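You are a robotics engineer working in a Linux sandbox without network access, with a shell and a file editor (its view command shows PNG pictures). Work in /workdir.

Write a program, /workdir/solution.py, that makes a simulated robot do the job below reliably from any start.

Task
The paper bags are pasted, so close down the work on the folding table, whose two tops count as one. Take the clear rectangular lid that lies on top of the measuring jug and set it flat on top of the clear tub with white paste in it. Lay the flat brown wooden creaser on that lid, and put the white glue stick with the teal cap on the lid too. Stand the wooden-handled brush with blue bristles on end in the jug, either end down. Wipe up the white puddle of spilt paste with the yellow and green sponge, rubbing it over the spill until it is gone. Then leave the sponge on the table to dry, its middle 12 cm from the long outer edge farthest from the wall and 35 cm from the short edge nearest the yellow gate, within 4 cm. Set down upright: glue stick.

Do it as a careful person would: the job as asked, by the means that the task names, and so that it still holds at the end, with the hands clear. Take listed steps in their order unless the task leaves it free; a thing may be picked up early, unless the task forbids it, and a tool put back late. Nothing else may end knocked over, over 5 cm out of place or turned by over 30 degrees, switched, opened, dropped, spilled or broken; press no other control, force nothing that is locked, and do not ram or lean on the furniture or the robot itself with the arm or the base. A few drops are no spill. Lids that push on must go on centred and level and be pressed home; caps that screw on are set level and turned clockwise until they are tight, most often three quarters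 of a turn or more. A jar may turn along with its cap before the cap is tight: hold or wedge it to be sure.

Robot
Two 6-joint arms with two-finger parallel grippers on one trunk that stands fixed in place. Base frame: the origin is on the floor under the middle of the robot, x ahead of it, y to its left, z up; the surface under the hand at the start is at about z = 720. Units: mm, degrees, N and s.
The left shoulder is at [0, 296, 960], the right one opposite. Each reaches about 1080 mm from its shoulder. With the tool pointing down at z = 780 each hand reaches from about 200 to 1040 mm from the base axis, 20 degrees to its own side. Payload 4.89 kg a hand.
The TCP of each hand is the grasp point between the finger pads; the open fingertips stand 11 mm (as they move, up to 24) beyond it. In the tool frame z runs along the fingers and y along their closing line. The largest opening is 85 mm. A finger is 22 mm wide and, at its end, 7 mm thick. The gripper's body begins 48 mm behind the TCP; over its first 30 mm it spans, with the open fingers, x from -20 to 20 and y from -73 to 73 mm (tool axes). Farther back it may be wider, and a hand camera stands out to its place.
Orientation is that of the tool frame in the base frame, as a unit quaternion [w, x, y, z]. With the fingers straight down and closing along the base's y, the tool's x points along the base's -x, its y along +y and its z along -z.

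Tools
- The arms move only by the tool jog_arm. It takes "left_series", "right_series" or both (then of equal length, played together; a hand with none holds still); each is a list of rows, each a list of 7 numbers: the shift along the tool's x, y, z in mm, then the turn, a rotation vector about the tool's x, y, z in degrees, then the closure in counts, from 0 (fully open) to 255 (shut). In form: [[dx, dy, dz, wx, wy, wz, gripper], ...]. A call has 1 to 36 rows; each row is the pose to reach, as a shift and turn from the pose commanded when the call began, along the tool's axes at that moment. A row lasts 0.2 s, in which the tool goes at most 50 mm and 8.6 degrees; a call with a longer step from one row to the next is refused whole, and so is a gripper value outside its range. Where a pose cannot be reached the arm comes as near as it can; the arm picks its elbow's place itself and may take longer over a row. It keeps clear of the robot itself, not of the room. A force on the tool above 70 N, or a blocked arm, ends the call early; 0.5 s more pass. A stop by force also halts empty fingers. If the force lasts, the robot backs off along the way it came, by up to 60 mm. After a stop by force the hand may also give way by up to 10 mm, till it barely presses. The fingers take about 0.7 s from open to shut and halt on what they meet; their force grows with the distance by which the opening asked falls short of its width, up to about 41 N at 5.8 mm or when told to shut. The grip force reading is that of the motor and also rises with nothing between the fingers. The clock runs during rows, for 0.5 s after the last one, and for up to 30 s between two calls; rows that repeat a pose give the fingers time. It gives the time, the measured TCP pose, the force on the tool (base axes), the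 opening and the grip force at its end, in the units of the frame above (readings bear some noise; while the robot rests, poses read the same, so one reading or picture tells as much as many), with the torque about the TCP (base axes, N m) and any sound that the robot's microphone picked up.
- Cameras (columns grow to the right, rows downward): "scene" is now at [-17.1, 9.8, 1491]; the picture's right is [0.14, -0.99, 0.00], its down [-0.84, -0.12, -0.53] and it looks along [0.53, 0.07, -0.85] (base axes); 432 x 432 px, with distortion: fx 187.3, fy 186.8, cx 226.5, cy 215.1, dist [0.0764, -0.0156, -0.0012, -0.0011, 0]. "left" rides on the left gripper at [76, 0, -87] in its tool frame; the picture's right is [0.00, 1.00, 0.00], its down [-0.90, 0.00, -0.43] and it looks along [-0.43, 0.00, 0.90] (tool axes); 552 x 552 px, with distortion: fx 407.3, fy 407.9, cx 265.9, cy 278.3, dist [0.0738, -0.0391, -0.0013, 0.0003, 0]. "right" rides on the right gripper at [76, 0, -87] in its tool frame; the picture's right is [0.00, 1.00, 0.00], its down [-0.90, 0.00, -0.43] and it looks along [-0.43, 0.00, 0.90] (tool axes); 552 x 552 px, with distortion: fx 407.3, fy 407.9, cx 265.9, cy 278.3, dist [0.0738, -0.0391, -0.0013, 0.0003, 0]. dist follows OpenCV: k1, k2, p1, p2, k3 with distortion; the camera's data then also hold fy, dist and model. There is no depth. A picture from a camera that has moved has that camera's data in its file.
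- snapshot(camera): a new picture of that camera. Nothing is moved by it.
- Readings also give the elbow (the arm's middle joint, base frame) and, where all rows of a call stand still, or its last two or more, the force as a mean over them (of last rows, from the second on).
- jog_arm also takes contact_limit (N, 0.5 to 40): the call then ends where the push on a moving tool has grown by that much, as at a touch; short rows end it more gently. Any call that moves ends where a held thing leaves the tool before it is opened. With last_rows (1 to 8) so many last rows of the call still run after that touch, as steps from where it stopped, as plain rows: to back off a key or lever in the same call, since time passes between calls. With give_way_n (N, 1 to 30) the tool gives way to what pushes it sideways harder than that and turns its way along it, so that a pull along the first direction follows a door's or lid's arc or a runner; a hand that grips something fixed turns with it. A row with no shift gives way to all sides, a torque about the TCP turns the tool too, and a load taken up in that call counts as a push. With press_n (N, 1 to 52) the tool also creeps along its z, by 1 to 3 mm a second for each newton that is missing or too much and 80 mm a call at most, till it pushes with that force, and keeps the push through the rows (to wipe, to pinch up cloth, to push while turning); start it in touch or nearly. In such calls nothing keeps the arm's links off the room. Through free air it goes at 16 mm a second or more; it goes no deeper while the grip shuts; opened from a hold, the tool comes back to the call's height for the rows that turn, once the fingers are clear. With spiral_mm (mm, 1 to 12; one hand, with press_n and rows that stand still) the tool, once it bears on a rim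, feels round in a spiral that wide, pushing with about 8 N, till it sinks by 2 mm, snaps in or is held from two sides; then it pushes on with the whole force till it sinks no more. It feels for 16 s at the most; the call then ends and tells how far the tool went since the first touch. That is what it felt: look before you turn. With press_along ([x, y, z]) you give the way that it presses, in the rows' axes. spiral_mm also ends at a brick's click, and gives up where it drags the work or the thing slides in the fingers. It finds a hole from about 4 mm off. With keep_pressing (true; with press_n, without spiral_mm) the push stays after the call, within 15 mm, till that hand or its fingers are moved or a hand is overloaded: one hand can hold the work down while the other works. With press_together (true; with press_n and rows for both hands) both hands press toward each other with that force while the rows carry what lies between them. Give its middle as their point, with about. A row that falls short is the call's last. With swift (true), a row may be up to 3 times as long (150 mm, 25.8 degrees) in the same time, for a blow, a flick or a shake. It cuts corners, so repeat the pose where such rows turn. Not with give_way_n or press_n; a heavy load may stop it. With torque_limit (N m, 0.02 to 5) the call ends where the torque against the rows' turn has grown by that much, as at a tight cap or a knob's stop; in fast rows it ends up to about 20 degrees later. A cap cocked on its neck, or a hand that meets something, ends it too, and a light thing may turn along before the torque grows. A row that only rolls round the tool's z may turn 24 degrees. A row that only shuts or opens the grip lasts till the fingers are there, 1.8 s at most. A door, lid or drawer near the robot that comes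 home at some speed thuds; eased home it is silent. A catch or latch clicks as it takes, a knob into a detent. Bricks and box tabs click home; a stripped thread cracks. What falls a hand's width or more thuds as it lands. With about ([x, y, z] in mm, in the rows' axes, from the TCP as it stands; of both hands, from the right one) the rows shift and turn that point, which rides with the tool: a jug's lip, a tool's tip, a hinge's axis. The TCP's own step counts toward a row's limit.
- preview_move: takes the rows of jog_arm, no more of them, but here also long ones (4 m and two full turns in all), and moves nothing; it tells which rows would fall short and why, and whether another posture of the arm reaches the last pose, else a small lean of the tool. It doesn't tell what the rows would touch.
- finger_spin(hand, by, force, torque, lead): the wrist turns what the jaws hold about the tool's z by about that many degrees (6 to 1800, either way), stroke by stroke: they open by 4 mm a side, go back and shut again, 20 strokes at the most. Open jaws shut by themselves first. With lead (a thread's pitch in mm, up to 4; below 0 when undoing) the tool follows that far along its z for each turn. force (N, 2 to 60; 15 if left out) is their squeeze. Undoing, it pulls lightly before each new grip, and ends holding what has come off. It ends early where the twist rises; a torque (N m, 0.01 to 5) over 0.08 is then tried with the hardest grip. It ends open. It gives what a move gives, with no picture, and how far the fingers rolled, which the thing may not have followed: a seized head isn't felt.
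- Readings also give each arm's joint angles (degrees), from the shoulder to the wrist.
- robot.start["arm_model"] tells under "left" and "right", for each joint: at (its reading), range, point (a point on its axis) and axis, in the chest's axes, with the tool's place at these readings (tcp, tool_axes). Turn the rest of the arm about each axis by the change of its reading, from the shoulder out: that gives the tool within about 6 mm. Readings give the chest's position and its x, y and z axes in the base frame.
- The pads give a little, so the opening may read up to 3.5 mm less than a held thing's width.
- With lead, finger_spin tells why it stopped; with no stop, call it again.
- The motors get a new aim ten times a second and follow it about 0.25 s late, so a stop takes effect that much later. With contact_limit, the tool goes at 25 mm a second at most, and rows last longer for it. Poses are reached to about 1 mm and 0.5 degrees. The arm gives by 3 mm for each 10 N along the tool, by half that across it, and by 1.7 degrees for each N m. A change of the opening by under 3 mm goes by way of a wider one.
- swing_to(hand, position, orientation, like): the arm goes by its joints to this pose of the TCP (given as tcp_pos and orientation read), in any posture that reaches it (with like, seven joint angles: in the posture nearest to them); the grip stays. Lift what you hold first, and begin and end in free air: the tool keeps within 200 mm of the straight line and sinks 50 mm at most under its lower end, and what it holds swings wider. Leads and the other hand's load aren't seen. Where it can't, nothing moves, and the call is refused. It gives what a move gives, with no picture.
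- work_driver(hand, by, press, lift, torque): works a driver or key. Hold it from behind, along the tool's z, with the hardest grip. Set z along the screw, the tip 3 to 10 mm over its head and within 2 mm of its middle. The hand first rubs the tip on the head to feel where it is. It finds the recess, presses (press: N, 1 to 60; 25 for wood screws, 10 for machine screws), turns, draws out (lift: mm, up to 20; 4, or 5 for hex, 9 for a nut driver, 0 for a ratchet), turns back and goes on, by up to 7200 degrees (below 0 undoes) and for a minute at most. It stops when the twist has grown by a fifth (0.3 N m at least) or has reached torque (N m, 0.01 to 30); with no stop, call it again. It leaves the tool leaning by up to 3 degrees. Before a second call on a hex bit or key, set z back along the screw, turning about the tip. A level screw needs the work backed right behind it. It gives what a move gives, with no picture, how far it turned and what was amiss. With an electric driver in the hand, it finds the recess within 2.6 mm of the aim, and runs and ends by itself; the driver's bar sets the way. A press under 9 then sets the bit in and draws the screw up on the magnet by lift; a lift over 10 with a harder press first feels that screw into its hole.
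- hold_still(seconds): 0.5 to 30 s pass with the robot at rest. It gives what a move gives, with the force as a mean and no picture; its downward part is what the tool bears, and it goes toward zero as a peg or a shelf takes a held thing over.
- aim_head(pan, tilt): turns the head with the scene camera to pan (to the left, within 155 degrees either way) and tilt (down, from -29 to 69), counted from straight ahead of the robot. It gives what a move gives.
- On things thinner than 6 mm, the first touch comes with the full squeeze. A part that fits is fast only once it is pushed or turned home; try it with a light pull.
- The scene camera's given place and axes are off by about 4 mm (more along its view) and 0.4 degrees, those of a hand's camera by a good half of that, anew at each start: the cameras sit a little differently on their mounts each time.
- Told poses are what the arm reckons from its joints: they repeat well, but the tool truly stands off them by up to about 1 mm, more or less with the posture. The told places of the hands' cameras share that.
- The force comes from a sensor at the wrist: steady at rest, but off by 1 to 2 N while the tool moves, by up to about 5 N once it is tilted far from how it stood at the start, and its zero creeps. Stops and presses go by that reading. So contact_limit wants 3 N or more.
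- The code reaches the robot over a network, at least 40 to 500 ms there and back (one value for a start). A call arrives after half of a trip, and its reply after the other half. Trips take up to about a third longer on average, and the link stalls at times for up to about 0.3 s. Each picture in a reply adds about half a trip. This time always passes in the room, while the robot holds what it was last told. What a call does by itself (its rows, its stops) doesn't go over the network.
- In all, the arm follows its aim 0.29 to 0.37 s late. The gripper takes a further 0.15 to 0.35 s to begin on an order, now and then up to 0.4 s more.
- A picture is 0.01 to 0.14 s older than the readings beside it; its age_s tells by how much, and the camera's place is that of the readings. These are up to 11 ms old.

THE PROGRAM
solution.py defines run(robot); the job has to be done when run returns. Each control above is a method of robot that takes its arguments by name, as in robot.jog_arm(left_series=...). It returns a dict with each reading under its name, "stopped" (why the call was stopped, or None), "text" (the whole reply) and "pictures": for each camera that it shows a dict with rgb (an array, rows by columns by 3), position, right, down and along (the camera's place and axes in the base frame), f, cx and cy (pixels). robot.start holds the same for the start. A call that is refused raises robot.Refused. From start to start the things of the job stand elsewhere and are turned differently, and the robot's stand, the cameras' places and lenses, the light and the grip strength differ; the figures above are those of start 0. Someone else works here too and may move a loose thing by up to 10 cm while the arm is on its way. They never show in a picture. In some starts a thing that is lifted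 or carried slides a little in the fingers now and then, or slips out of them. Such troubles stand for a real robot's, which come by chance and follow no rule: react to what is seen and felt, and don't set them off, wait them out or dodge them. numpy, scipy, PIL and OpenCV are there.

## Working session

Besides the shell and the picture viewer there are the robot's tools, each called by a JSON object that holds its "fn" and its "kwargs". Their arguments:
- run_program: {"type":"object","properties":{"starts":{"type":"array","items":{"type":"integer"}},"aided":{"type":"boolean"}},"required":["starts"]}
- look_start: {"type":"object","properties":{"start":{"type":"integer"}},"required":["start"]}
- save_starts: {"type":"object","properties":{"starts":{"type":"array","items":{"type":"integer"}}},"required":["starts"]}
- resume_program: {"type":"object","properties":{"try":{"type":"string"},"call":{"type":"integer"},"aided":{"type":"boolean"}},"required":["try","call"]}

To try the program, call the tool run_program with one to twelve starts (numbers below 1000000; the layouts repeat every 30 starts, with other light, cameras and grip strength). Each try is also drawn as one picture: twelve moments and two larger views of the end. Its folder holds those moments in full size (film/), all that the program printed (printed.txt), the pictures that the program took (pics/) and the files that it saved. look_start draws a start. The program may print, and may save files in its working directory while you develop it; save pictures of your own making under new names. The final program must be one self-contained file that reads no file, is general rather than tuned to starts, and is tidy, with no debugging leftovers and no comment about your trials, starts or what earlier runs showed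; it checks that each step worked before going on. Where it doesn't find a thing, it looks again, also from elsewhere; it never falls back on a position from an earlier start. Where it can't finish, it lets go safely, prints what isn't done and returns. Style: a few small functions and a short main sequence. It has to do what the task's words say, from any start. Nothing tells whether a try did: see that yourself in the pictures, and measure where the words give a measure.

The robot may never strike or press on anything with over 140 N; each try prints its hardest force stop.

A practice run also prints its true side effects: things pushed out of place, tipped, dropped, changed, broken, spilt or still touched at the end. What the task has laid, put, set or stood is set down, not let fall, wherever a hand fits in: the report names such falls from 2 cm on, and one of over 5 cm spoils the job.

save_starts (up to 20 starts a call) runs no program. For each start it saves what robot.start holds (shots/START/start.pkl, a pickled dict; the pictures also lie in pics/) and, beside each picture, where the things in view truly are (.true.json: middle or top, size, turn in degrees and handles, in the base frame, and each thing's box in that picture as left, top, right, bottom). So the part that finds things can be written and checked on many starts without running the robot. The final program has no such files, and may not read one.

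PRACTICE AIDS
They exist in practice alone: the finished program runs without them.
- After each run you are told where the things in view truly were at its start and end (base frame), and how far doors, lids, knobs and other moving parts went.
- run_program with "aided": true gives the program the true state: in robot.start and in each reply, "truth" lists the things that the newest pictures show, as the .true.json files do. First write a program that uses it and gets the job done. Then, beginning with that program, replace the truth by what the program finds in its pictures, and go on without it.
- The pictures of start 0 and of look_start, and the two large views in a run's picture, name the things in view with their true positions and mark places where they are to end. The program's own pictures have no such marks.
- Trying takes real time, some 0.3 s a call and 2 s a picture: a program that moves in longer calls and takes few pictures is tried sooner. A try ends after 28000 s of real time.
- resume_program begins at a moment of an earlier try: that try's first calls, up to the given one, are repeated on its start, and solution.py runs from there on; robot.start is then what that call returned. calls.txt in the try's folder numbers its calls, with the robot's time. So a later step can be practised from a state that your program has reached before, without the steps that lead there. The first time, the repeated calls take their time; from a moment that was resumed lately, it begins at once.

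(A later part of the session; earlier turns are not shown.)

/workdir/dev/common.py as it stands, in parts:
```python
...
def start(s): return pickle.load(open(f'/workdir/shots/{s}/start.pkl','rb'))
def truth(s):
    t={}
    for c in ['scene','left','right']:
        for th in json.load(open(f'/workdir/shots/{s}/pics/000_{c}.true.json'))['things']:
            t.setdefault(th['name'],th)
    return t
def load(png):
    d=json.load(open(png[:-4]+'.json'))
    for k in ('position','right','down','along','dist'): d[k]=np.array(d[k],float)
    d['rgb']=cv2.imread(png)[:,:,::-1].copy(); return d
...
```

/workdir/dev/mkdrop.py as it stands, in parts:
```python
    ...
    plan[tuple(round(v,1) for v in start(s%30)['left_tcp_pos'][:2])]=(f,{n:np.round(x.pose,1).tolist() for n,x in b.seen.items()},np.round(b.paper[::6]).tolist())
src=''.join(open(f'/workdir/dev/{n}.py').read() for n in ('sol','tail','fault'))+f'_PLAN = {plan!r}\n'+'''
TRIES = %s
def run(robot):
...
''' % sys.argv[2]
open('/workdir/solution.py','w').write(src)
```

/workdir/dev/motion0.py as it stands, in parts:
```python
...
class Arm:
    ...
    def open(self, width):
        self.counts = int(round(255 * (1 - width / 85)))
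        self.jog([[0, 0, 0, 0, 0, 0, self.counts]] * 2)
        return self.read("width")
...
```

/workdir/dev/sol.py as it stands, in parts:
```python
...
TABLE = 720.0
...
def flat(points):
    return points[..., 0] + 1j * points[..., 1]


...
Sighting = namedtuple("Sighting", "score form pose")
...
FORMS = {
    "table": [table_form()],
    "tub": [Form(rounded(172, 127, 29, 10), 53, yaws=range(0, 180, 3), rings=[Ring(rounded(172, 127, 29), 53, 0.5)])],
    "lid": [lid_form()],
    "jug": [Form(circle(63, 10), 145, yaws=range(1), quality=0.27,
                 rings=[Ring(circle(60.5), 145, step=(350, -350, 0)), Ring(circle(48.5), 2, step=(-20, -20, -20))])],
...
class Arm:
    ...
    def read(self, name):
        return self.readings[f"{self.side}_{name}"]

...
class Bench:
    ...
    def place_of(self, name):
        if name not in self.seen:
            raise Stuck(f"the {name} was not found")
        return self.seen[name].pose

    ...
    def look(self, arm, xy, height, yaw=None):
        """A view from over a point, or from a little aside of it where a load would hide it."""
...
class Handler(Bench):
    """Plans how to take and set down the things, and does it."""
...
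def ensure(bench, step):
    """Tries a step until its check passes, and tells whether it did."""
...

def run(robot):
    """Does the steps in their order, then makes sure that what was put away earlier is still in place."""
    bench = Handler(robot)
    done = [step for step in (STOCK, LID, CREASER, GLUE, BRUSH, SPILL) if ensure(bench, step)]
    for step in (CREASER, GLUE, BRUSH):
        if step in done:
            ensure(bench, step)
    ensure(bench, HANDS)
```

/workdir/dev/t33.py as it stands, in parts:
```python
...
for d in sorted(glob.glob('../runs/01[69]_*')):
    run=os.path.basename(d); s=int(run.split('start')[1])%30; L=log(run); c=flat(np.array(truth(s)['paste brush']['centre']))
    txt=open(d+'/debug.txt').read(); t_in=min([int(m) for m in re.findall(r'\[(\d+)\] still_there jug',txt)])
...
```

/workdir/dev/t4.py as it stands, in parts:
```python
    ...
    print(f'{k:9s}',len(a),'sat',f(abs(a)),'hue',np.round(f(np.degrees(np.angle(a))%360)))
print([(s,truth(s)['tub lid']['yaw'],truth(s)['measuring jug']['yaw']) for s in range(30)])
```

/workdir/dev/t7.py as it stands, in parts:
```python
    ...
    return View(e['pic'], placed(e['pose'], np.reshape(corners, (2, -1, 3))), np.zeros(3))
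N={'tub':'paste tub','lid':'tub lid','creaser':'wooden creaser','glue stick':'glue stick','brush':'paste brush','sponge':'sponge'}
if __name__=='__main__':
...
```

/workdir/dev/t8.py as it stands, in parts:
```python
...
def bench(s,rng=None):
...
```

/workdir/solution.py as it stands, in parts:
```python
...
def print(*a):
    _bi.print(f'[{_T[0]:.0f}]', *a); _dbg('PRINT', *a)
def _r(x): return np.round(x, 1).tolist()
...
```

View /workdir/dev/a.png

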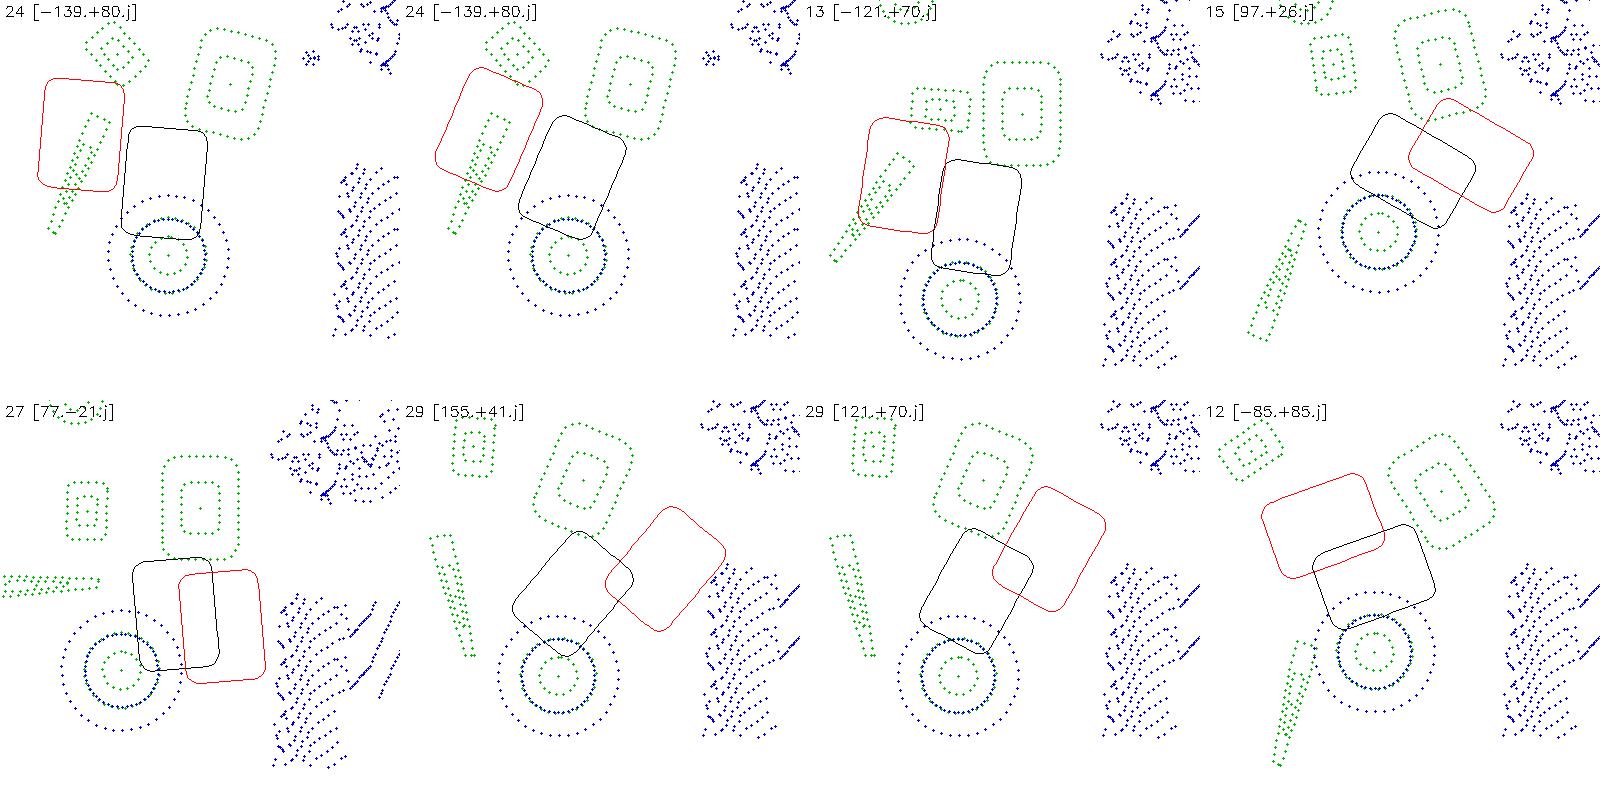

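```bash
cd /workdir/dev; cp sol.py sol_v10.py; cat > mkscreen.py <<'E'
"""Lid step (or others) only, stock taken from the truth; no injected faults unless given."""
from t8 import *
import sys
plan=[]
for s in range(30):
    b=bench(s); t=truth(s)
    plan.append(({m:t[m]['centre'] for m in ('tub lid','paste tub','measuring jug','sponge','paste brush')},{n:np.round(x.pose,1).tolist() for n,x in b.seen.items()},np.round(b.paper[::6]).tolist()))
src=''.join(open(f'/workdir/dev/{n}.py').read() for n in ('sol','tail'))+f'_PLAN = {plan!r}\n'+'''
def run(robot):
    tr = {x['name']: x['centre'] for x in robot.start['truth'] if 'centre' in x}
    _, poses, paper = min(_PLAN, key=lambda p: sum(np.linalg.norm(np.subtract(c, tr[m])) for m, c in p[0].items() if m in tr))
    b = Handler(robot); b.paper = np.array(paper)
    b.seen = {n: Sighting(1, FORMS[n][0], np.array(p)) for n, p in poses.items()}
    for a in b.arms: a.camera_shift += 1e-6
    lg = b.let_go
    def let_go():
        had = [a.load.name for a in b.arms if a.load]; lg()
        if had:
            arm = b.arm; b.look(arm, flat(b.place_of(had[0])), TABLE + 400)
            tr = [(x['centre'], x.get('yaw'), x.get('tilt')) for x in robot.snapshot(camera=arm.side).get('truth', []) if x['name'] in ('tub lid', 'paste brush')[had[0] == 'brush':][:1]]
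            print('lost at', _r(b.place_of(had[0])), 'truth', tr)
    b.let_go = let_go
    try: print('done', [ensure(b, s) for s in (%s,)])
    except Exception: print(_tb.format_exc()[-900:])
    finally:
        if b.misses: _pk.dump(_LOG, open('log.pkl', 'wb'))
''' % sys.argv[1]
open('/workdir/solution.py','w').write(src)
E
python mkscreen.py "LID, BRUSH"
```

```text
(no output)
```

{"fn": "run_program", "kwargs": {"starts": [1020,1021,1022,1023,1024,1025,1026,1027,1028,1029,1030,1031], "aided": true}}

```text
start 1020: the program ran to its end; ended at 103 s after 37 calls; force stops 0; side effects: sponge was laid on the spill, not wiped over it; picture: runs/032_start1020/film.png
truly, at the start (base frame, mm): tub lid middle [593.0, -364.0, 868.0], turned 67.0 degrees; paste tub middle [646.0, 68.0, 747.0], turned -173.0 degrees; wooden creaser middle [626.0, 226.0, 724.0], turned 30.0 degrees; glue stick middle [854.0, 260.0, 768.0], turned 28.0 degrees; paste brush middle [557.0, -116.0, 726.0], turned -148.0 degrees; measuring jug middle [599.0, -351.0, 792.0], turned 67.0 degrees; sponge middle [385.0, -2.0, 736.0]; folding table top [761.0, 150.0, 720.0], turned -90.0 degrees
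truly, at the end (base frame, mm): tub lid middle [648.0, 69.0, 777.0], turned 7.0 degrees; paste tub middle [646.0, 68.0, 747.0], turned -173.0 degrees; wooden creaser middle [626.0, 226.0, 724.0], turned 30.0 degrees; glue stick middle [854.0, 260.0, 768.0], turned 28.0 degrees; paste brush middle [623.0, -372.0, 823.0], turned -14.0 degrees; measuring jug middle [598.0, -350.0, 792.0], turned 67.0 degrees; sponge middle [385.0, -2.0, 736.0]; folding table top [761.0, 150.0, 720.0], turned -90.0 degrees
[103] done [True, True]

start 1021: the program ran to its end; ended at 110 s after 43 calls; force stops 0; side effects: sponge was laid on the spill, not wiped over it; picture: runs/032_start1021/film.png
truly, at the start (base frame, mm): tub lid middle [549.0, -307.0, 868.0], turned -95.0 degrees; paste tub middle [740.0, 144.0, 747.0], turned 83.0 degrees; wooden creaser middle [677.0, 383.0, 724.0], turned 93.0 degrees; glue stick middle [876.0, 407.0, 768.0], turned -14.0 degrees; paste brush middle [528.0, -64.0, 726.0], turned -142.0 degrees; measuring jug middle [548.0, -322.0, 792.0], turned -95.0 degrees; sponge middle [507.0, 139.0, 736.0]; folding table top [811.0, 200.0, 720.0], turned -90.0 degrees
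truly, at the end (base frame, mm): tub lid middle [742.0, 144.0, 777.0], turned 83.0 degrees; paste tub middle [740.0, 144.0, 747.0], turned 83.0 degrees; wooden creaser middle [677.0, 383.0, 724.0], turned 93.0 degrees; glue stick middle [876.0, 407.0, 768.0], turned -14.0 degrees; paste brush middle [603.0, -318.0, 827.0], turned 179.0 degrees; measuring jug middle [557.0, -331.0, 792.0], turned -91.0 degrees; sponge middle [507.0, 139.0, 736.0]; folding table top [811.0, 200.0, 720.0], turned -90.0 degrees
[109] done [True, True]

start 1022: the program ran to its end; ended at 92 s after 38 calls; force stops 0; side effects: sponge was laid on the spill, not wiped over it; picture: runs/032_start1022/film.png
truly, at the start (base frame, mm): tub lid middle [660.0, -298.0, 868.0], turned 8.0 degrees; paste tub middle [750.0, 9.0, 747.0], turned 88.0 degrees; wooden creaser middle [714.0, 167.0, 724.0], turned 129.0 degrees; glue stick middle [839.0, 253.0, 768.0], turned -165.0 degrees; paste brush middle [458.0, -41.0, 726.0], turned -94.0 degrees; measuring jug middle [674.0, -296.0, 792.0], turned 8.0 degrees; sponge middle [587.0, 64.0, 736.0]; folding table top [861.0, 150.0, 720.0], turned -90.0 degrees
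truly, at the end (base frame, mm): tub lid middle [751.0, 7.0, 777.0], turned 88.0 degrees; paste tub middle [750.0, 9.0, 747.0], turned 88.0 degrees; wooden creaser middle [714.0, 167.0, 724.0], turned 129.0 degrees; glue stick middle [839.0, 253.0, 768.0], turned -165.0 degrees; paste brush middle [695.0, -295.0, 823.0], turned 179.0 degrees; measuring jug middle [674.0, -296.0, 792.0], turned 8.0 degrees; sponge middle [587.0, 64.0, 736.0]; folding table top [861.0, 150.0, 720.0], turned -90.0 degrees
[92] done [True, True]

start 1023: the program ran to its end; ended at 97 s after 38 calls; force stops 0; side effects: sponge was laid on the spill, not wiped over it; picture: runs/032_start1023/film.png
truly, at the start (base frame, mm): tub lid middle [672.0, -358.0, 868.0], turned -59.0 degrees; paste tub middle [880.0, -36.0, 747.0], turned -2.0 degrees; wooden creaser middle [563.0, 361.0, 724.0], turned 56.0 degrees; glue stick middle [717.0, 148.0, 768.0], turned -35.0 degrees; paste brush middle [516.0, -77.0, 726.0], turned 14.0 degrees; measuring jug middle [680.0, -371.0, 792.0], turned -59.0 degrees; sponge middle [623.0, 84.0, 736.0]; folding table top [861.0, 150.0, 720.0], turned -90.0 degrees
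truly, at the end (base frame, mm): tub lid middle [879.0, -34.0, 777.0], turned 178.0 degrees; paste tub middle [880.0, -36.0, 747.0], turned -2.0 degrees; wooden creaser middle [563.0, 361.0, 724.0], turned 56.0 degrees; glue stick middle [717.0, 148.0, 768.0], turned -35.0 degrees; paste brush middle [706.0, -354.0, 822.0], turned -178.0 degrees; measuring jug middle [679.0, -370.0, 792.0], turned -59.0 degrees; sponge middle [623.0, 84.0, 736.0]; folding table top [861.0, 150.0, 720.0], turned -90.0 degrees
[97] done [True, True]

start 1024: the program ran to its end; ended at 146 s after 56 calls; force stops 0; side effects: sponge was laid on the spill, not wiped over it; picture: runs/032_start1024/film.png
truly, at the start (base frame, mm): tub lid middle [666.0, -245.0, 868.0], turned -101.0 degrees; paste tub middle [738.0, 96.0, 747.0], turned -106.0 degrees; wooden creaser middle [619.0, 519.0, 724.0], turned -177.0 degrees; glue stick middle [775.0, 404.0, 768.0], turned 103.0 degrees; paste brush middle [442.0, -189.0, 726.0], turned 82.0 degrees; measuring jug middle [663.0, -259.0, 792.0], turned -101.0 degrees; sponge middle [582.0, 120.0, 736.0]; folding table top [811.0, 200.0, 720.0], turned -90.0 degrees
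truly, at the end (base frame, mm): tub lid middle [733.0, 95.0, 777.0], turned -107.0 degrees; paste tub middle [738.0, 96.0, 747.0], turned -106.0 degrees; wooden creaser middle [619.0, 519.0, 724.0], turned -177.0 degrees; glue stick middle [775.0, 404.0, 768.0], turned 103.0 degrees; paste brush middle [702.0, -246.0, 823.0], turned -179.0 degrees; measuring jug middle [663.0, -259.0, 792.0], turned -101.0 degrees; sponge middle [582.0, 120.0, 736.0]; folding table top [811.0, 200.0, 720.0], turned -90.0 degrees
[26] Trying again: the lid slipped out of the fingers
[32] lost at [733.8, 83.7, 808.7, 74.5, -0.0] truth [([732.0, 64.0, 777.0], -108.0, 0)]
[145] done [True, True]

start 1025: the program ran to its end; ended at 123 s after 53 calls; force stops 0; side effects: sponge was laid on the spill, not wiped over it; picture: runs/032_start1025/film.png
truly, at the start (base frame, mm): tub lid middle [624.0, -325.0, 868.0], turned -63.0 degrees; paste tub middle [680.0, -29.0, 747.0], turned -12.0 degrees; wooden creaser middle [624.0, 459.0, 724.0], turned -118.0 degrees; glue stick middle [765.0, 129.0, 768.0], turned 78.0 degrees; paste brush middle [502.0, -282.0, 726.0], turned 86.0 degrees; measuring jug middle [630.0, -338.0, 792.0], turned -63.0 degrees; sponge middle [674.0, 141.0, 736.0]; folding table top [811.0, 150.0, 720.0], turned -90.0 degrees
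truly, at the end (base frame, mm): tub lid middle [678.0, -30.0, 777.0], turned -12.0 degrees; paste tub middle [680.0, -29.0, 747.0], turned -12.0 degrees; wooden creaser middle [624.0, 459.0, 724.0], turned -118.0 degrees; glue stick middle [765.0, 129.0, 768.0], turned 78.0 degrees; paste brush middle [657.0, -323.0, 823.0], turned 2.0 degrees; measuring jug middle [631.0, -338.0, 792.0], turned -63.0 degrees; sponge middle [674.0, 141.0, 736.0]; folding table top [811.0, 150.0, 720.0], turned -90.0 degrees
[59] Trying again: the fingers missed the brush
[122] done [True, True]

start 1026: the program ran to its end; ended at 181 s after 72 calls; force stops 0; side effects: sponge was laid on the spill, not wiped over it; picture: runs/032_start1026/film.png
truly, at the start (base frame, mm): tub lid middle [673.0, -374.0, 868.0], turned 150.0 degrees; paste tub middle [706.0, -125.0, 747.0], turned 101.0 degrees; wooden creaser middle [620.0, 100.0, 724.0], turned -88.0 degrees; glue stick middle [771.0, 328.0, 768.0], turned -31.0 degrees; paste brush middle [521.0, -106.0, 726.0], turned 47.0 degrees; measuring jug middle [660.0, -367.0, 792.0], turned 150.0 degrees; sponge middle [490.0, 99.0, 736.0]; folding table top [861.0, 150.0, 720.0], turned -90.0 degrees
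truly, at the end (base frame, mm): tub lid middle [707.0, -124.0, 777.0], turned 100.0 degrees; paste tub middle [706.0, -125.0, 747.0], turned 101.0 degrees; wooden creaser middle [620.0, 100.0, 724.0], turned -88.0 degrees; glue stick middle [771.0, 328.0, 768.0], turned -31.0 degrees; paste brush middle [711.0, -395.0, 822.0], turned 151.0 degrees; measuring jug middle [660.0, -367.0, 792.0], turned 150.0 degrees; sponge middle [490.0, 99.0, 736.0]; folding table top [861.0, 150.0, 720.0], turned -90.0 degrees
[24] Trying again: the lid slipped out of the fingers
[31] lost at [693.5, -186.9, 880.0, -247.6, 0.1] truth [([588.0, -245.0, 723.0], 112.0, 0)]
[113] Trying again: the brush slipped out of the fingers
[122] lost at [550.8, -136.5, 799.0, -107.0, -0.2] truth [([520.0, -111.0, 726.0], 50.0, 0)]
[180] done [True, True]

start 1027: the program ran to its end; ended at 98 s after 38 calls; force stops 0; side effects: sponge was laid on the spill, not wiped over it; picture: runs/032_start1027/film.png
truly, at the start (base frame, mm): tub lid middle [663.0, -87.0, 868.0], turned -79.0 degrees; paste tub middle [757.0, 134.0, 747.0], turned -64.0 degrees; wooden creaser middle [736.0, 316.0, 724.0], turned -59.0 degrees; glue stick middle [832.0, 308.0, 768.0], turned -177.0 degrees; paste brush middle [500.0, -67.0, 726.0], turned -73.0 degrees; measuring jug middle [666.0, -101.0, 792.0], turned -79.0 degrees; sponge middle [592.0, 136.0, 736.0]; folding table top [811.0, 200.0, 720.0], turned -90.0 degrees
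truly, at the end (base frame, mm): tub lid middle [760.0, 135.0, 777.0], turned -64.0 degrees; paste tub middle [757.0, 134.0, 747.0], turned -64.0 degrees; wooden creaser middle [736.0, 316.0, 724.0], turned -59.0 degrees; glue stick middle [832.0, 308.0, 768.0], turned -177.0 degrees; paste brush middle [696.0, -75.0, 823.0], turned -164.0 degrees; measuring jug middle [665.0, -102.0, 792.0], turned -79.0 degrees; sponge middle [592.0, 136.0, 736.0]; folding table top [811.0, 200.0, 720.0], turned -90.0 degrees
[98] done [True, True]

start 1028: the program ran to its end; ended at 102 s after 38 calls; force stops 0; side effects: sponge was laid on the spill, not wiped over it; picture: runs/032_start1028/film.png
truly, at the start (base frame, mm): tub lid middle [708.0, -108.0, 868.0], turned -77.0 degrees; paste tub middle [778.0, 146.0, 747.0], turned 144.0 degrees; wooden creaser middle [719.0, 357.0, 724.0], turned 176.0 degrees; glue stick middle [862.0, 342.0, 768.0], turned -27.0 degrees; paste brush middle [529.0, -140.0, 726.0], turned -51.0 degrees; measuring jug middle [711.0, -122.0, 792.0], turned -77.0 degrees; sponge middle [559.0, 65.0, 736.0]; folding table top [861.0, 200.0, 720.0], turned -90.0 degrees
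truly, at the end (base frame, mm): tub lid middle [781.0, 147.0, 777.0], turned -36.0 degrees; paste tub middle [778.0, 146.0, 747.0], turned 144.0 degrees; wooden creaser middle [719.0, 357.0, 724.0], turned 176.0 degrees; glue stick middle [862.0, 342.0, 768.0], turned -27.0 degrees; paste brush middle [741.0, -95.0, 823.0], turned -167.0 degrees; measuring jug middle [711.0, -122.0, 792.0], turned -77.0 degrees; sponge middle [559.0, 65.0, 736.0]; folding table top [861.0, 200.0, 720.0], turned -90.0 degrees
[102] done [True, True]

start 1029: the program ran to its end; ended at 91 s after 36 calls; force stops 0; side effects: sponge was laid on the spill, not wiped over it; picture: runs/032_start1029/film.png
truly, at the start (base frame, mm): tub lid middle [610.0, -305.0, 868.0], turned 102.0 degrees; paste tub middle [623.0, -9.0, 747.0], turned 46.0 degrees; wooden creaser middle [610.0, 227.0, 724.0], turned -124.0 degrees; glue stick middle [805.0, 292.0, 768.0], turned 79.0 degrees; paste brush middle [443.0, -344.0, 726.0], turned 78.0 degrees; measuring jug middle [607.0, -291.0, 792.0], turned 102.0 degrees; sponge middle [451.0, -150.0, 736.0]; folding table top [761.0, 100.0, 720.0], turned -90.0 degrees
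truly, at the end (base frame, mm): tub lid middle [622.0, -8.0, 777.0], turned -134.0 degrees; paste tub middle [623.0, -9.0, 747.0], turned 46.0 degrees; wooden creaser middle [610.0, 227.0, 724.0], turned -124.0 degrees; glue stick middle [805.0, 292.0, 768.0], turned 79.0 degrees; paste brush middle [645.0, -306.0, 823.0], turned 179.0 degrees; measuring jug middle [607.0, -291.0, 792.0], turned 102.0 degrees; sponge middle [451.0, -150.0, 736.0]; folding table top [761.0, 100.0, 720.0], turned -90.0 degrees
[90] done [True, True]

start 1030: the program ran to its end; ended at 90 s after 36 calls; force stops 0; side effects: sponge was laid on the spill, not wiped over it; picture: runs/032_start1030/film.png
truly, at the start (base frame, mm): tub lid middle [583.0, -321.0, 868.0], turned -75.0 degrees; paste tub middle [688.0, 37.0, 747.0], turned 57.0 degrees; wooden creaser middle [588.0, 380.0, 724.0], turned 163.0 degrees; glue stick middle [767.0, 296.0, 768.0], turned -60.0 degrees; paste brush middle [388.0, -330.0, 726.0], turned -61.0 degrees; measuring jug middle [587.0, -335.0, 792.0], turned -75.0 degrees; sponge middle [450.0, -24.0, 736.0]; folding table top [761.0, 100.0, 720.0], turned -90.0 degrees
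truly, at the end (base frame, mm): tub lid middle [686.0, 37.0, 777.0], turned -123.0 degrees; paste tub middle [688.0, 37.0, 747.0], turned 57.0 degrees; wooden creaser middle [588.0, 380.0, 724.0], turned 163.0 degrees; glue stick middle [767.0, 296.0, 768.0], turned -60.0 degrees; paste brush middle [618.0, -320.0, 822.0], turned -180.0 degrees; measuring jug middle [587.0, -335.0, 792.0], turned -75.0 degrees; sponge middle [450.0, -24.0, 736.0]; folding table top [761.0, 100.0, 720.0], turned -90.0 degrees
[90] done [True, True]

start 1031: the program ran to its end; ended at 96 s after 38 calls; force stops 0; side effects: sponge was laid on the spill, not wiped over it; picture: runs/032_start1031/film.png
truly, at the start (base frame, mm): tub lid middle [581.0, -322.0, 868.0], turned -122.0 degrees; paste tub middle [721.0, 52.0, 747.0], turned -89.0 degrees; wooden creaser middle [580.0, 259.0, 724.0], turned -131.0 degrees; glue stick middle [684.0, 211.0, 768.0], turned -155.0 degrees; paste brush middle [542.0, -37.0, 726.0], turned 43.0 degrees; measuring jug middle [573.0, -335.0, 792.0], turned -122.0 degrees; sponge middle [367.0, -23.0, 736.0]; folding table top [761.0, 100.0, 720.0], turned -90.0 degrees
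truly, at the end (base frame, mm): tub lid middle [723.0, 54.0, 777.0], turned -89.0 degrees; paste tub middle [721.0, 52.0, 747.0], turned -89.0 degrees; wooden creaser middle [580.0, 259.0, 724.0], turned -131.0 degrees; glue stick middle [684.0, 211.0, 768.0], turned -155.0 degrees; paste brush middle [615.0, -331.0, 823.0], turned 166.0 degrees; measuring jug middle [573.0, -334.0, 792.0], turned -122.0 degrees; sponge middle [367.0, -23.0, 736.0]; folding table top [761.0, 100.0, 720.0], turned -90.0 degrees
[96] done [True, True]
```

```bash
cd /workdir/runs; sed -n '/spot brush/,/missed/p' 032_start1025/debug.txt | cut -c1-170; sed -n '/missed/,$p' 032_start1025/debug.txt | grep "spot\|plan" | head; grep -c "still_there tub False" 032_*/debug.txt; grep "still_there jug False" 032_*/debug.txt
```

```text
[42] spot brush form0 score 8.66 [502.5, -283.9, 720.0, 266.0, 0.0]
[42] way_out brush 0
[42] plan_grip brush right cost 1180 [496.2, -374.2, 745.8, -94.0, -45.0] gaps [inf inf inf inf inf inf 22.  1.] w17
[48]     #21 r 20 rows  -> [497.0, -374.4, 796.2, -93.8, -45.1] F [-1.2, -1.3, -0.5] w 44.3 0.0  
[48]   PIC 7 #22 stand_brush/pick/approach
[48] still_there brush True [(6.42, 2.4)]
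[53]     #23 r 11 rows {'contact_limit': 4} -> [496.2, -374.4, 743.3, -93.9, -44.9] F [-1.3, -1.7, -0.3] w 44.3 0.1 stopped in row 9 (right hand): the force on the tool c
[53] feel_down -0.5
[54]     #24 r 2 rows  -> [496.2, -374.2, 745.0, -94.4, -45.0] F [-1.2, -1.4, -1.6] w 44.3 0.1  
[56]     #25 r 2 rows  -> [496.2, -374.2, 745.0, -94.4, -45.0] F [-0.7, -1.1, -1.4] w 0.0 22.2  
[57]     #26 r 2 rows  -> [496.2, -374.2, 745.0, -94.4, -45.0] F [-0.9, -1.1, -1.4] w 43.7 0.2  
[59]     #27 r 3 rows  -> [493.4, -409.5, 780.9, -94.4, -45.0] F [-1.1, -1.0, -0.7] w 44.1 0.1  
[59] PRINT Trying again: the fingers missed the brush
[66] spot brush form0 score 6.03 [553.4, -205.7, 720.0, 264.0, 0.0]
[68]     #32 r 6 rows  -> [607.2, -196.6, 977.8, 8.8, -12.8] F [0.3, -0.5, -0.4] w 85.3 0.0  
[68]   PIC 10 #33 find/close_up/look
[68] spot brush form0 score 5.83 [553.8, -205.3, 720.0, 264.0, 0.0]
[68] way_out brush 0
[68] plan_grip brush right cost 1696 [560.0, -146.1, 746.4, 84.0, -30.0] gaps [ inf  15.   9.  inf  inf 162.  43.  21.] w35
[75]     #34 r 17 rows  -> [560.3, -145.9, 797.3, 84.1, -29.9] F [1.1, 0.8, 0.2] w 56.1 0.1  
[75]   PIC 11 #35 stand_brush/pick/approach
[75] still_there brush True [(4.71, 3.2)]
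[79]     #36 r 11 rows {'contact_limit': 4} -> [559.9, -145.9, 742.8, 84.1, -29.8] F [0.9, 0.3, 0.5] w 56.5 0.1 stopped in row 10 (right hand): the force on the tool chan
[79] feel_down -0.5
[80]     #37 r 2 rows  -> [559.7, -145.9, 745.9, 84.1, -29.9] F [1.3, 0.9, 0.5] w 56.1 0.1  
[82]     #38 r 2 rows  -> [559.7, -145.8, 745.9, 84.1, -29.8] F [1.1, 1.0, 0.0] w 35.9 30.1  
[84]     #39 r 6 rows  -> [483.0, -125.1, 766.0, 84.1, -29.9] F [1.2, 0.9, -0.4] w 35.9 29.8  
[90]     #40 r 26 rows  -> [690.3, -325.1, 921.1, 0.3, -30.1] F [1.2, -1.4, -0.7] w 35.9 29.9  
[90]   PIC 12 #41 stand_brush/lower/approach
[90] still_there jug False [(0.98, 1.1)]
[93]     #42 r 8 rows  -> [679.3, -415.2, 1052.8, 0.3, -13.0] F [1.0, 0.0, -1.1] w 35.9 30.0  
[93]   PIC 13 #43 find/close_up/look
[93] spot jug form0 score 2.62 [624.9, -323.9, 720.0, -1.4, 0.0]
[99]     #44 r 27 rows  -> [690.5, -324.9, 922.0, -1.8, -29.8] F [1.1, -1.5, -1.6] w 35.9 29.6  
[104]     #45 r 17 rows  -> [604.6, -324.1, 1051.3, -0.9, 60.1] F [-2.2, 1.5, -0.8] w 35.9 29.5  
[112]     #46 r 18 rows {'contact_limit': 4} -> [603.2, -323.6, 885.6, -1.3, 60.2] F [-1.9, 2.0, 0.5] w 35.9 29.6 stopped in row 13 (right hand): the force on the tool ch
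[112] feel_down -0.9
[114]     #47 r 4 rows  -> [620.9, -323.8, 887.6, -1.4, 53.7] F [-1.9, 1.6, 0.6] w 35.9 29.6  
[115]     #48 r 2 rows  -> [620.9, -323.8, 887.6, -1.2, 53.7] F [-2.2, 1.6, -0.5] w 56.1 0.0  
[117]     #49 r 3 rows  -> [580.9, -322.5, 916.7, -1.2, 53.7] F [-2.2, 1.7, -0.6] w 56.1 0.2  
[120]     #50 r 13 rows  -> [678.8, -329.6, 1053.3, -4.2, -13.2] F [0.9, -0.5, -0.4] w 85.3 0.2  
[120]   PIC 14 #51 find/close_up/look
[120] spot jug form0 score 1.76 [624.4, -324.5, 720.0, 1.7, 0.0]
[122]     #52 r 6 rows  -> [679.0, -327.8, 1178.1, -4.2, -12.9] F [0.9, 0.0, 0.0] w 85.3 0.0  
[122]   PIC 15 #53 ensure/brush_is_in/look
[122] spot brush NONE
[122] PRINT done [True, True]
[64] spot jug form0 score 2.32 [625.4, -325.0, 720.0, 0.2, 0.0]
[66] spot brush form0 score 6.03 [553.4, -205.7, 720.0, 264.0, 0.0]
[68] spot brush form0 score 5.83 [553.8, -205.3, 720.0, 264.0, 0.0]
[68] plan_grip brush right cost 1696 [560.0, -146.1, 746.4, 84.0, -30.0] gaps [ inf  15.   9.  inf  inf 162.  43.  21.] w35
[93] spot jug form0 score 2.62 [624.9, -323.9, 720.0, -1.4, 0.0]
[120] spot jug form0 score 1.76 [624.4, -324.5, 720.0, 1.7, 0.0]
[122] spot brush NONE
032_start1020/debug.txt:0
032_start1021/debug.txt:0
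032_start1022/debug.txt:0
032_start1023/debug.txt:0
032_start1024/debug.txt:0
032_start1025/debug.txt:0
032_start1026/debug.txt:0
032_start1027/debug.txt:0
032_start1028/debug.txt:0
032_start1029/debug.txt:0
032_start1030/debug.txt:0
032_start1031/debug.txt:0
032_start1021/debug.txt:[74] still_there jug False [(1.6, 11.1)]
032_start1025/debug.txt:[90] still_there jug False [(0.98, 1.1)]
```

{"fn": "run_program", "kwargs": {"starts": [1032,1033,1034,1035,1036,1037,1038,1039,1040,1041,1042,1043], "aided": true}}

```text
start 1032: the program ran to its end; ended at 108 s after 39 calls; force stops 0; side effects: sponge was laid on the spill, not wiped over it; picture: runs/033_start1032/film.png
truly, at the start (base frame, mm): tub lid middle [641.0, -220.0, 868.0], turned -92.0 degrees; paste tub middle [753.0, 47.0, 747.0], turned 122.0 degrees; wooden creaser middle [658.0, 258.0, 724.0], turned -18.0 degrees; glue stick middle [812.0, 231.0, 768.0], turned -68.0 degrees; paste brush middle [503.0, -307.0, 726.0], turned 76.0 degrees; measuring jug middle [640.0, -235.0, 792.0], turned -92.0 degrees; sponge middle [435.0, 115.0, 736.0]; folding table top [811.0, 200.0, 720.0], turned -90.0 degrees
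truly, at the end (base frame, mm): tub lid middle [753.0, 50.0, 777.0], turned -58.0 degrees; paste tub middle [753.0, 47.0, 747.0], turned 122.0 degrees; wooden creaser middle [658.0, 258.0, 724.0], turned -18.0 degrees; glue stick middle [812.0, 231.0, 768.0], turned -68.0 degrees; paste brush middle [676.0, -220.0, 822.0], turned -177.0 degrees; measuring jug middle [640.0, -235.0, 792.0], turned -92.0 degrees; sponge middle [435.0, 115.0, 736.0]; folding table top [811.0, 200.0, 720.0], turned -90.0 degrees
[107] done [True, True]

start 1033: the program ran to its end; ended at 103 s after 38 calls; force stops 0; side effects: sponge was laid on the spill, not wiped over it; picture: runs/033_start1033/film.png
truly, at the start (base frame, mm): tub lid middle [617.0, -299.0, 868.0], turned -90.0 degrees; paste tub middle [720.0, 10.0, 747.0], turned -90.0 degrees; wooden creaser middle [644.0, 385.0, 724.0], turned 171.0 degrees; glue stick middle [941.0, 427.0, 768.0], turned -24.0 degrees; paste brush middle [466.0, -149.0, 726.0], turned 54.0 degrees; measuring jug middle [617.0, -314.0, 792.0], turned -90.0 degrees; sponge middle [584.0, 17.0, 736.0]; folding table top [811.0, 150.0, 720.0], turned -90.0 degrees
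truly, at the end (base frame, mm): tub lid middle [718.0, 11.0, 777.0], turned -90.0 degrees; paste tub middle [720.0, 10.0, 747.0], turned -90.0 degrees; wooden creaser middle [644.0, 385.0, 724.0], turned 171.0 degrees; glue stick middle [941.0, 427.0, 768.0], turned -24.0 degrees; paste brush middle [652.0, -299.0, 823.0], turned 180.0 degrees; measuring jug middle [617.0, -314.0, 792.0], turned -90.0 degrees; sponge middle [584.0, 17.0, 736.0]; folding table top [811.0, 150.0, 720.0], turned -90.0 degrees
[103] done [True, True]

start 1034: the program ran to its end; ended at 95 s after 42 calls; force stops 0; side effects: sponge was laid on the spill, not wiped over it; picture: runs/033_start1034/film.png
truly, at the start (base frame, mm): tub lid middle [676.0, -425.0, 868.0], turned 91.0 degrees; paste tub middle [735.0, -57.0, 747.0], turned -132.0 degrees; wooden creaser middle [622.0, 304.0, 724.0], turned 124.0 degrees; glue stick middle [866.0, 318.0, 768.0], turned 72.0 degrees; paste brush middle [514.0, -236.0, 726.0], turned 48.0 degrees; measuring jug middle [676.0, -411.0, 792.0], turned 91.0 degrees; sponge middle [489.0, -30.0, 736.0]; folding table top [861.0, 100.0, 720.0], turned -90.0 degrees
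truly, at the end (base frame, mm): tub lid middle [734.0, -59.0, 777.0], turned 48.0 degrees; paste tub middle [735.0, -57.0, 747.0], turned -132.0 degrees; wooden creaser middle [622.0, 304.0, 724.0], turned 124.0 degrees; glue stick middle [866.0, 318.0, 768.0], turned 72.0 degrees; paste brush middle [715.0, -433.0, 825.0], turned 166.0 degrees; measuring jug middle [676.0, -410.0, 792.0], turned 91.0 degrees; sponge middle [489.0, -30.0, 736.0]; folding table top [861.0, 100.0, 720.0], turned -90.0 degrees
[95] done [True, True]

start 1035: the program ran to its end; ended at 105 s after 39 calls; force stops 0; side effects: sponge was laid on the spill, not wiped over it; picture: runs/033_start1035/film.png
truly, at the start (base frame, mm): tub lid middle [648.0, -187.0, 868.0], turned -68.0 degrees; paste tub middle [750.0, 92.0, 747.0], turned -76.0 degrees; wooden creaser middle [635.0, 329.0, 724.0], turned -100.0 degrees; glue stick middle [674.0, 225.0, 768.0], turned -99.0 degrees; paste brush middle [483.0, -266.0, 726.0], turned -111.0 degrees; measuring jug middle [653.0, -201.0, 792.0], turned -68.0 degrees; sponge middle [572.0, 92.0, 736.0]; folding table top [811.0, 150.0, 720.0], turned -90.0 degrees
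truly, at the end (base frame, mm): tub lid middle [751.0, 90.0, 777.0], turned 104.0 degrees; paste tub middle [750.0, 92.0, 747.0], turned -76.0 degrees; wooden creaser middle [635.0, 329.0, 724.0], turned -100.0 degrees; glue stick middle [674.0, 225.0, 768.0], turned -99.0 degrees; paste brush middle [680.0, -188.0, 823.0], turned -1.0 degrees; measuring jug middle [652.0, -200.0, 792.0], turned -68.0 degrees; sponge middle [572.0, 92.0, 736.0]; folding table top [811.0, 150.0, 720.0], turned -90.0 degrees
[104] done [True, True]

start 1036: the program ran to its end; ended at 98 s after 38 calls; force stops 0; side effects: sponge was laid on the spill, not wiped over it; picture: runs/033_start1036/film.png
truly, at the start (base frame, mm): tub lid middle [692.0, -332.0, 868.0], turned 176.0 degrees; paste tub middle [793.0, 40.0, 747.0], turned -158.0 degrees; wooden creaser middle [625.0, 391.0, 724.0], turned -77.0 degrees; glue stick middle [863.0, 259.0, 768.0], turned -88.0 degrees; paste brush middle [472.0, -8.0, 726.0], turned 92.0 degrees; measuring jug middle [677.0, -331.0, 792.0], turned 176.0 degrees; sponge middle [578.0, 19.0, 736.0]; folding table top [861.0, 150.0, 720.0], turned -90.0 degrees
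truly, at the end (base frame, mm): tub lid middle [793.0, 42.0, 777.0], turned -158.0 degrees; paste tub middle [793.0, 40.0, 747.0], turned -158.0 degrees; wooden creaser middle [625.0, 391.0, 724.0], turned -77.0 degrees; glue stick middle [863.0, 259.0, 768.0], turned -88.0 degrees; paste brush middle [729.0, -341.0, 822.0], turned 164.0 degrees; measuring jug middle [677.0, -331.0, 792.0], turned 176.0 degrees; sponge middle [578.0, 19.0, 736.0]; folding table top [861.0, 150.0, 720.0], turned -90.0 degrees
[97] done [True, True]

start 1037: the program ran to its end; ended at 158 s after 60 calls; force stops 0; side effects: sponge was laid on the spill, not wiped over it; picture: runs/033_start1037/film.png
truly, at the start (base frame, mm): tub lid middle [528.0, -370.0, 868.0], turned -165.0 degrees; paste tub middle [767.0, -9.0, 747.0], turned -103.0 degrees; wooden creaser middle [877.0, 228.0, 724.0], turned -80.0 degrees; glue stick middle [961.0, 261.0, 768.0], turned -85.0 degrees; paste brush middle [463.0, -174.0, 726.0], turned -95.0 degrees; measuring jug middle [514.0, -374.0, 792.0], turned -165.0 degrees; sponge middle [518.0, 40.0, 736.0]; folding table top [811.0, 100.0, 720.0], turned -90.0 degrees
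truly, at the end (base frame, mm): tub lid middle [766.0, -7.0, 777.0], turned -103.0 degrees; paste tub middle [767.0, -5.0, 747.0], turned -105.0 degrees; wooden creaser middle [877.0, 228.0, 724.0], turned -80.0 degrees; glue stick middle [961.0, 261.0, 768.0], turned -85.0 degrees; paste brush middle [556.0, -390.0, 822.0], turned 150.0 degrees; measuring jug middle [514.0, -374.0, 792.0], turned -165.0 degrees; sponge middle [518.0, 40.0, 736.0]; folding table top [811.0, 100.0, 720.0], turned -90.0 degrees
[24] Trying again: the lid slipped out of the fingers
[31] lost at [696.7, -132.2, 809.6, 56.8, 0.1] truth [([700.0, -154.0, 754.0], -120.0, 18)]
[158] done [True, True]

start 1038: the program ran to its end; ended at 97 s after 39 calls; force stops 0; side effects: sponge was laid on the spill, not wiped over it; picture: runs/033_start1038/film.png
truly, at the start (base frame, mm): tub lid middle [494.0, -374.0, 868.0], turned -160.0 degrees; paste tub middle [642.0, -14.0, 747.0], turned 101.0 degrees; wooden creaser middle [710.0, 227.0, 724.0], turned 122.0 degrees; glue stick middle [670.0, 343.0, 768.0], turned 168.0 degrees; paste brush middle [357.0, -19.0, 726.0], turned 93.0 degrees; measuring jug middle [480.0, -379.0, 792.0], turned -160.0 degrees; sponge middle [462.0, -62.0, 736.0]; folding table top [761.0, 150.0, 720.0], turned -90.0 degrees; single paper bag middle [750.0, 474.0, 721.0]
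truly, at the end (base frame, mm): tub lid middle [640.0, -11.0, 777.0], turned -79.0 degrees; paste tub middle [642.0, -14.0, 747.0], turned 101.0 degrees; wooden creaser middle [710.0, 227.0, 724.0], turned 122.0 degrees; glue stick middle [670.0, 343.0, 768.0], turned 168.0 degrees; paste brush middle [521.0, -396.0, 822.0], turned 133.0 degrees; measuring jug middle [480.0, -380.0, 792.0], turned -160.0 degrees; sponge middle [462.0, -62.0, 736.0]; folding table top [761.0, 150.0, 720.0], turned -90.0 degrees
[97] done [True, True]

start 1039: the program ran to its end; ended at 91 s after 37 calls; force stops 0; side effects: sponge was laid on the spill, not wiped over it; picture: runs/033_start1039/film.png
truly, at the start (base frame, mm): tub lid middle [651.0, -345.0, 868.0], turned -99.0 degrees; paste tub middle [647.0, 17.0, 747.0], turned 90.0 degrees; wooden creaser middle [582.0, 336.0, 724.0], turned 7.0 degrees; glue stick middle [961.0, 264.0, 768.0], turned -71.0 degrees; paste brush middle [414.0, -67.0, 726.0], turned -77.0 degrees; measuring jug middle [649.0, -360.0, 792.0], turned -99.0 degrees; sponge middle [581.0, -139.0, 736.0]; folding table top [811.0, 100.0, 720.0], turned -90.0 degrees
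truly, at the end (base frame, mm): tub lid middle [647.0, 20.0, 777.0], turned -90.0 degrees; paste tub middle [647.0, 17.0, 747.0], turned 90.0 degrees; wooden creaser middle [582.0, 336.0, 724.0], turned 7.0 degrees; glue stick middle [961.0, 264.0, 768.0], turned -71.0 degrees; paste brush middle [685.0, -350.0, 822.0], turned 178.0 degrees; measuring jug middle [649.0, -360.0, 792.0], turned -99.0 degrees; sponge middle [581.0, -139.0, 736.0]; folding table top [811.0, 100.0, 720.0], turned -90.0 degrees
[91] done [True, True]

start 1040: the program ran to its end; ended at 167 s after 61 calls; force stops 0; side effects: sponge was laid on the spill, not wiped over it; picture: runs/033_start1040/film.png
truly, at the start (base frame, mm): tub lid middle [636.0, -346.0, 868.0], turned -62.0 degrees; paste tub middle [667.0, 25.0, 747.0], turned -119.0 degrees; wooden creaser middle [660.0, 295.0, 724.0], turned 5.0 degrees; glue stick middle [885.0, 235.0, 768.0], turned -81.0 degrees; paste brush middle [434.0, -245.0, 726.0], turned 107.0 degrees; measuring jug middle [643.0, -359.0, 792.0], turned -62.0 degrees; sponge middle [468.0, -5.0, 736.0]; folding table top [811.0, 150.0, 720.0], turned -90.0 degrees
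truly, at the end (base frame, mm): tub lid middle [666.0, 27.0, 777.0], turned -119.0 degrees; paste tub middle [667.0, 25.0, 747.0], turned -119.0 degrees; wooden creaser middle [660.0, 295.0, 724.0], turned 5.0 degrees; glue stick middle [885.0, 235.0, 768.0], turned -81.0 degrees; paste brush middle [671.0, -353.0, 823.0], turned 165.0 degrees; measuring jug middle [643.0, -358.0, 792.0], turned -62.0 degrees; sponge middle [468.0, -5.0, 736.0]; folding table top [811.0, 150.0, 720.0], turned -90.0 degrees
[93] Trying again: the brush did not come down where it should
[112] lost at [434.7, -245.9, 719.7, -72.7, -0.2] truth [([459.0, -321.0, 726.0], 111.0, 0)]
[166] done [True, True]

start 1041: the program ran to its end; ended at 103 s after 36 calls; force stops 0; side effects: sponge was laid on the spill, not wiped over it; picture: runs/033_start1041/film.png
truly, at the start (base frame, mm): tub lid middle [542.0, -351.0, 868.0], turned 76.0 degrees; paste tub middle [689.0, -29.0, 747.0], turned -97.0 degrees; wooden creaser middle [833.0, 290.0, 724.0], turned -129.0 degrees; glue stick middle [624.0, 385.0, 768.0], turned -73.0 degrees; paste brush middle [370.0, -291.0, 726.0], turned 70.0 degrees; measuring jug middle [546.0, -337.0, 792.0], turned 76.0 degrees; sponge middle [366.0, 89.0, 736.0]; folding table top [761.0, 150.0, 720.0], turned -90.0 degrees
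truly, at the end (base frame, mm): tub lid middle [690.0, -30.0, 777.0], turned 83.0 degrees; paste tub middle [689.0, -29.0, 747.0], turned -97.0 degrees; wooden creaser middle [833.0, 290.0, 724.0], turned -129.0 degrees; glue stick middle [624.0, 385.0, 768.0], turned -73.0 degrees; paste brush middle [572.0, -361.0, 823.0], turned -14.0 degrees; measuring jug middle [544.0, -336.0, 792.0], turned 76.0 degrees; sponge middle [366.0, 89.0, 736.0]; folding table top [761.0, 150.0, 720.0], turned -90.0 degrees
[102] done [True, True]

start 1042: the program ran to its end; ended at 92 s after 37 calls; force stops 0; side effects: sponge was laid on the spill, not wiped over it; picture: runs/033_start1042/film.png
truly, at the start (base frame, mm): tub lid middle [543.0, -356.0, 868.0], turned -92.0 degrees; paste tub middle [668.0, 52.0, 747.0], turned 11.0 degrees; wooden creaser middle [683.0, 240.0, 724.0], turned 141.0 degrees; glue stick middle [760.0, 327.0, 768.0], turned 98.0 degrees; paste brush middle [533.0, -143.0, 726.0], turned -32.0 degrees; measuring jug middle [543.0, -371.0, 792.0], turned -92.0 degrees; sponge middle [432.0, 64.0, 736.0]; folding table top [811.0, 150.0, 720.0], turned -90.0 degrees
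truly, at the end (base frame, mm): tub lid middle [671.0, 53.0, 777.0], turned -169.0 degrees; paste tub middle [668.0, 52.0, 747.0], turned 11.0 degrees; wooden creaser middle [683.0, 240.0, 724.0], turned 141.0 degrees; glue stick middle [760.0, 327.0, 768.0], turned 98.0 degrees; paste brush middle [576.0, -366.0, 822.0], turned 166.0 degrees; measuring jug middle [542.0, -370.0, 792.0], turned -92.0 degrees; sponge middle [432.0, 64.0, 736.0]; folding table top [811.0, 150.0, 720.0], turned -90.0 degrees
[92] done [True, True]

start 1043: the program ran to its end; ended at 163 s after 58 calls; force stops 0; side effects: sponge was laid on the spill, not wiped over it; picture: runs/033_start1043/film.png
truly, at the start (base frame, mm): tub lid middle [681.0, -366.0, 868.0], turned 123.0 degrees; paste tub middle [725.0, -82.0, 747.0], turned 164.0 degrees; wooden creaser middle [969.0, 248.0, 724.0], turned -103.0 degrees; glue stick middle [700.0, 344.0, 768.0], turned -137.0 degrees; paste brush middle [509.0, -308.0, 726.0], turned -92.0 degrees; measuring jug middle [673.0, -354.0, 792.0], turned 123.0 degrees; sponge middle [572.0, 54.0, 736.0]; folding table top [861.0, 100.0, 720.0], turned -90.0 degrees
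truly, at the end (base frame, mm): tub lid middle [729.0, -82.0, 777.0], turned 164.0 degrees; paste tub middle [725.0, -82.0, 747.0], turned 164.0 degrees; wooden creaser middle [969.0, 248.0, 724.0], turned -103.0 degrees; glue stick middle [700.0, 344.0, 768.0], turned -137.0 degrees; paste brush middle [715.0, -374.0, 822.0], turned 166.0 degrees; measuring jug middle [673.0, -354.0, 792.0], turned 123.0 degrees; sponge middle [572.0, 54.0, 736.0]; folding table top [861.0, 100.0, 720.0], turned -90.0 degrees
[85] Trying again: the brush did not come down where it should
[105] lost at [507.2, -304.8, 719.5, 87.7, -0.3] truth [([510.0, -229.0, 726.0], -93.0, 0)]
[162] done [True, True]
```

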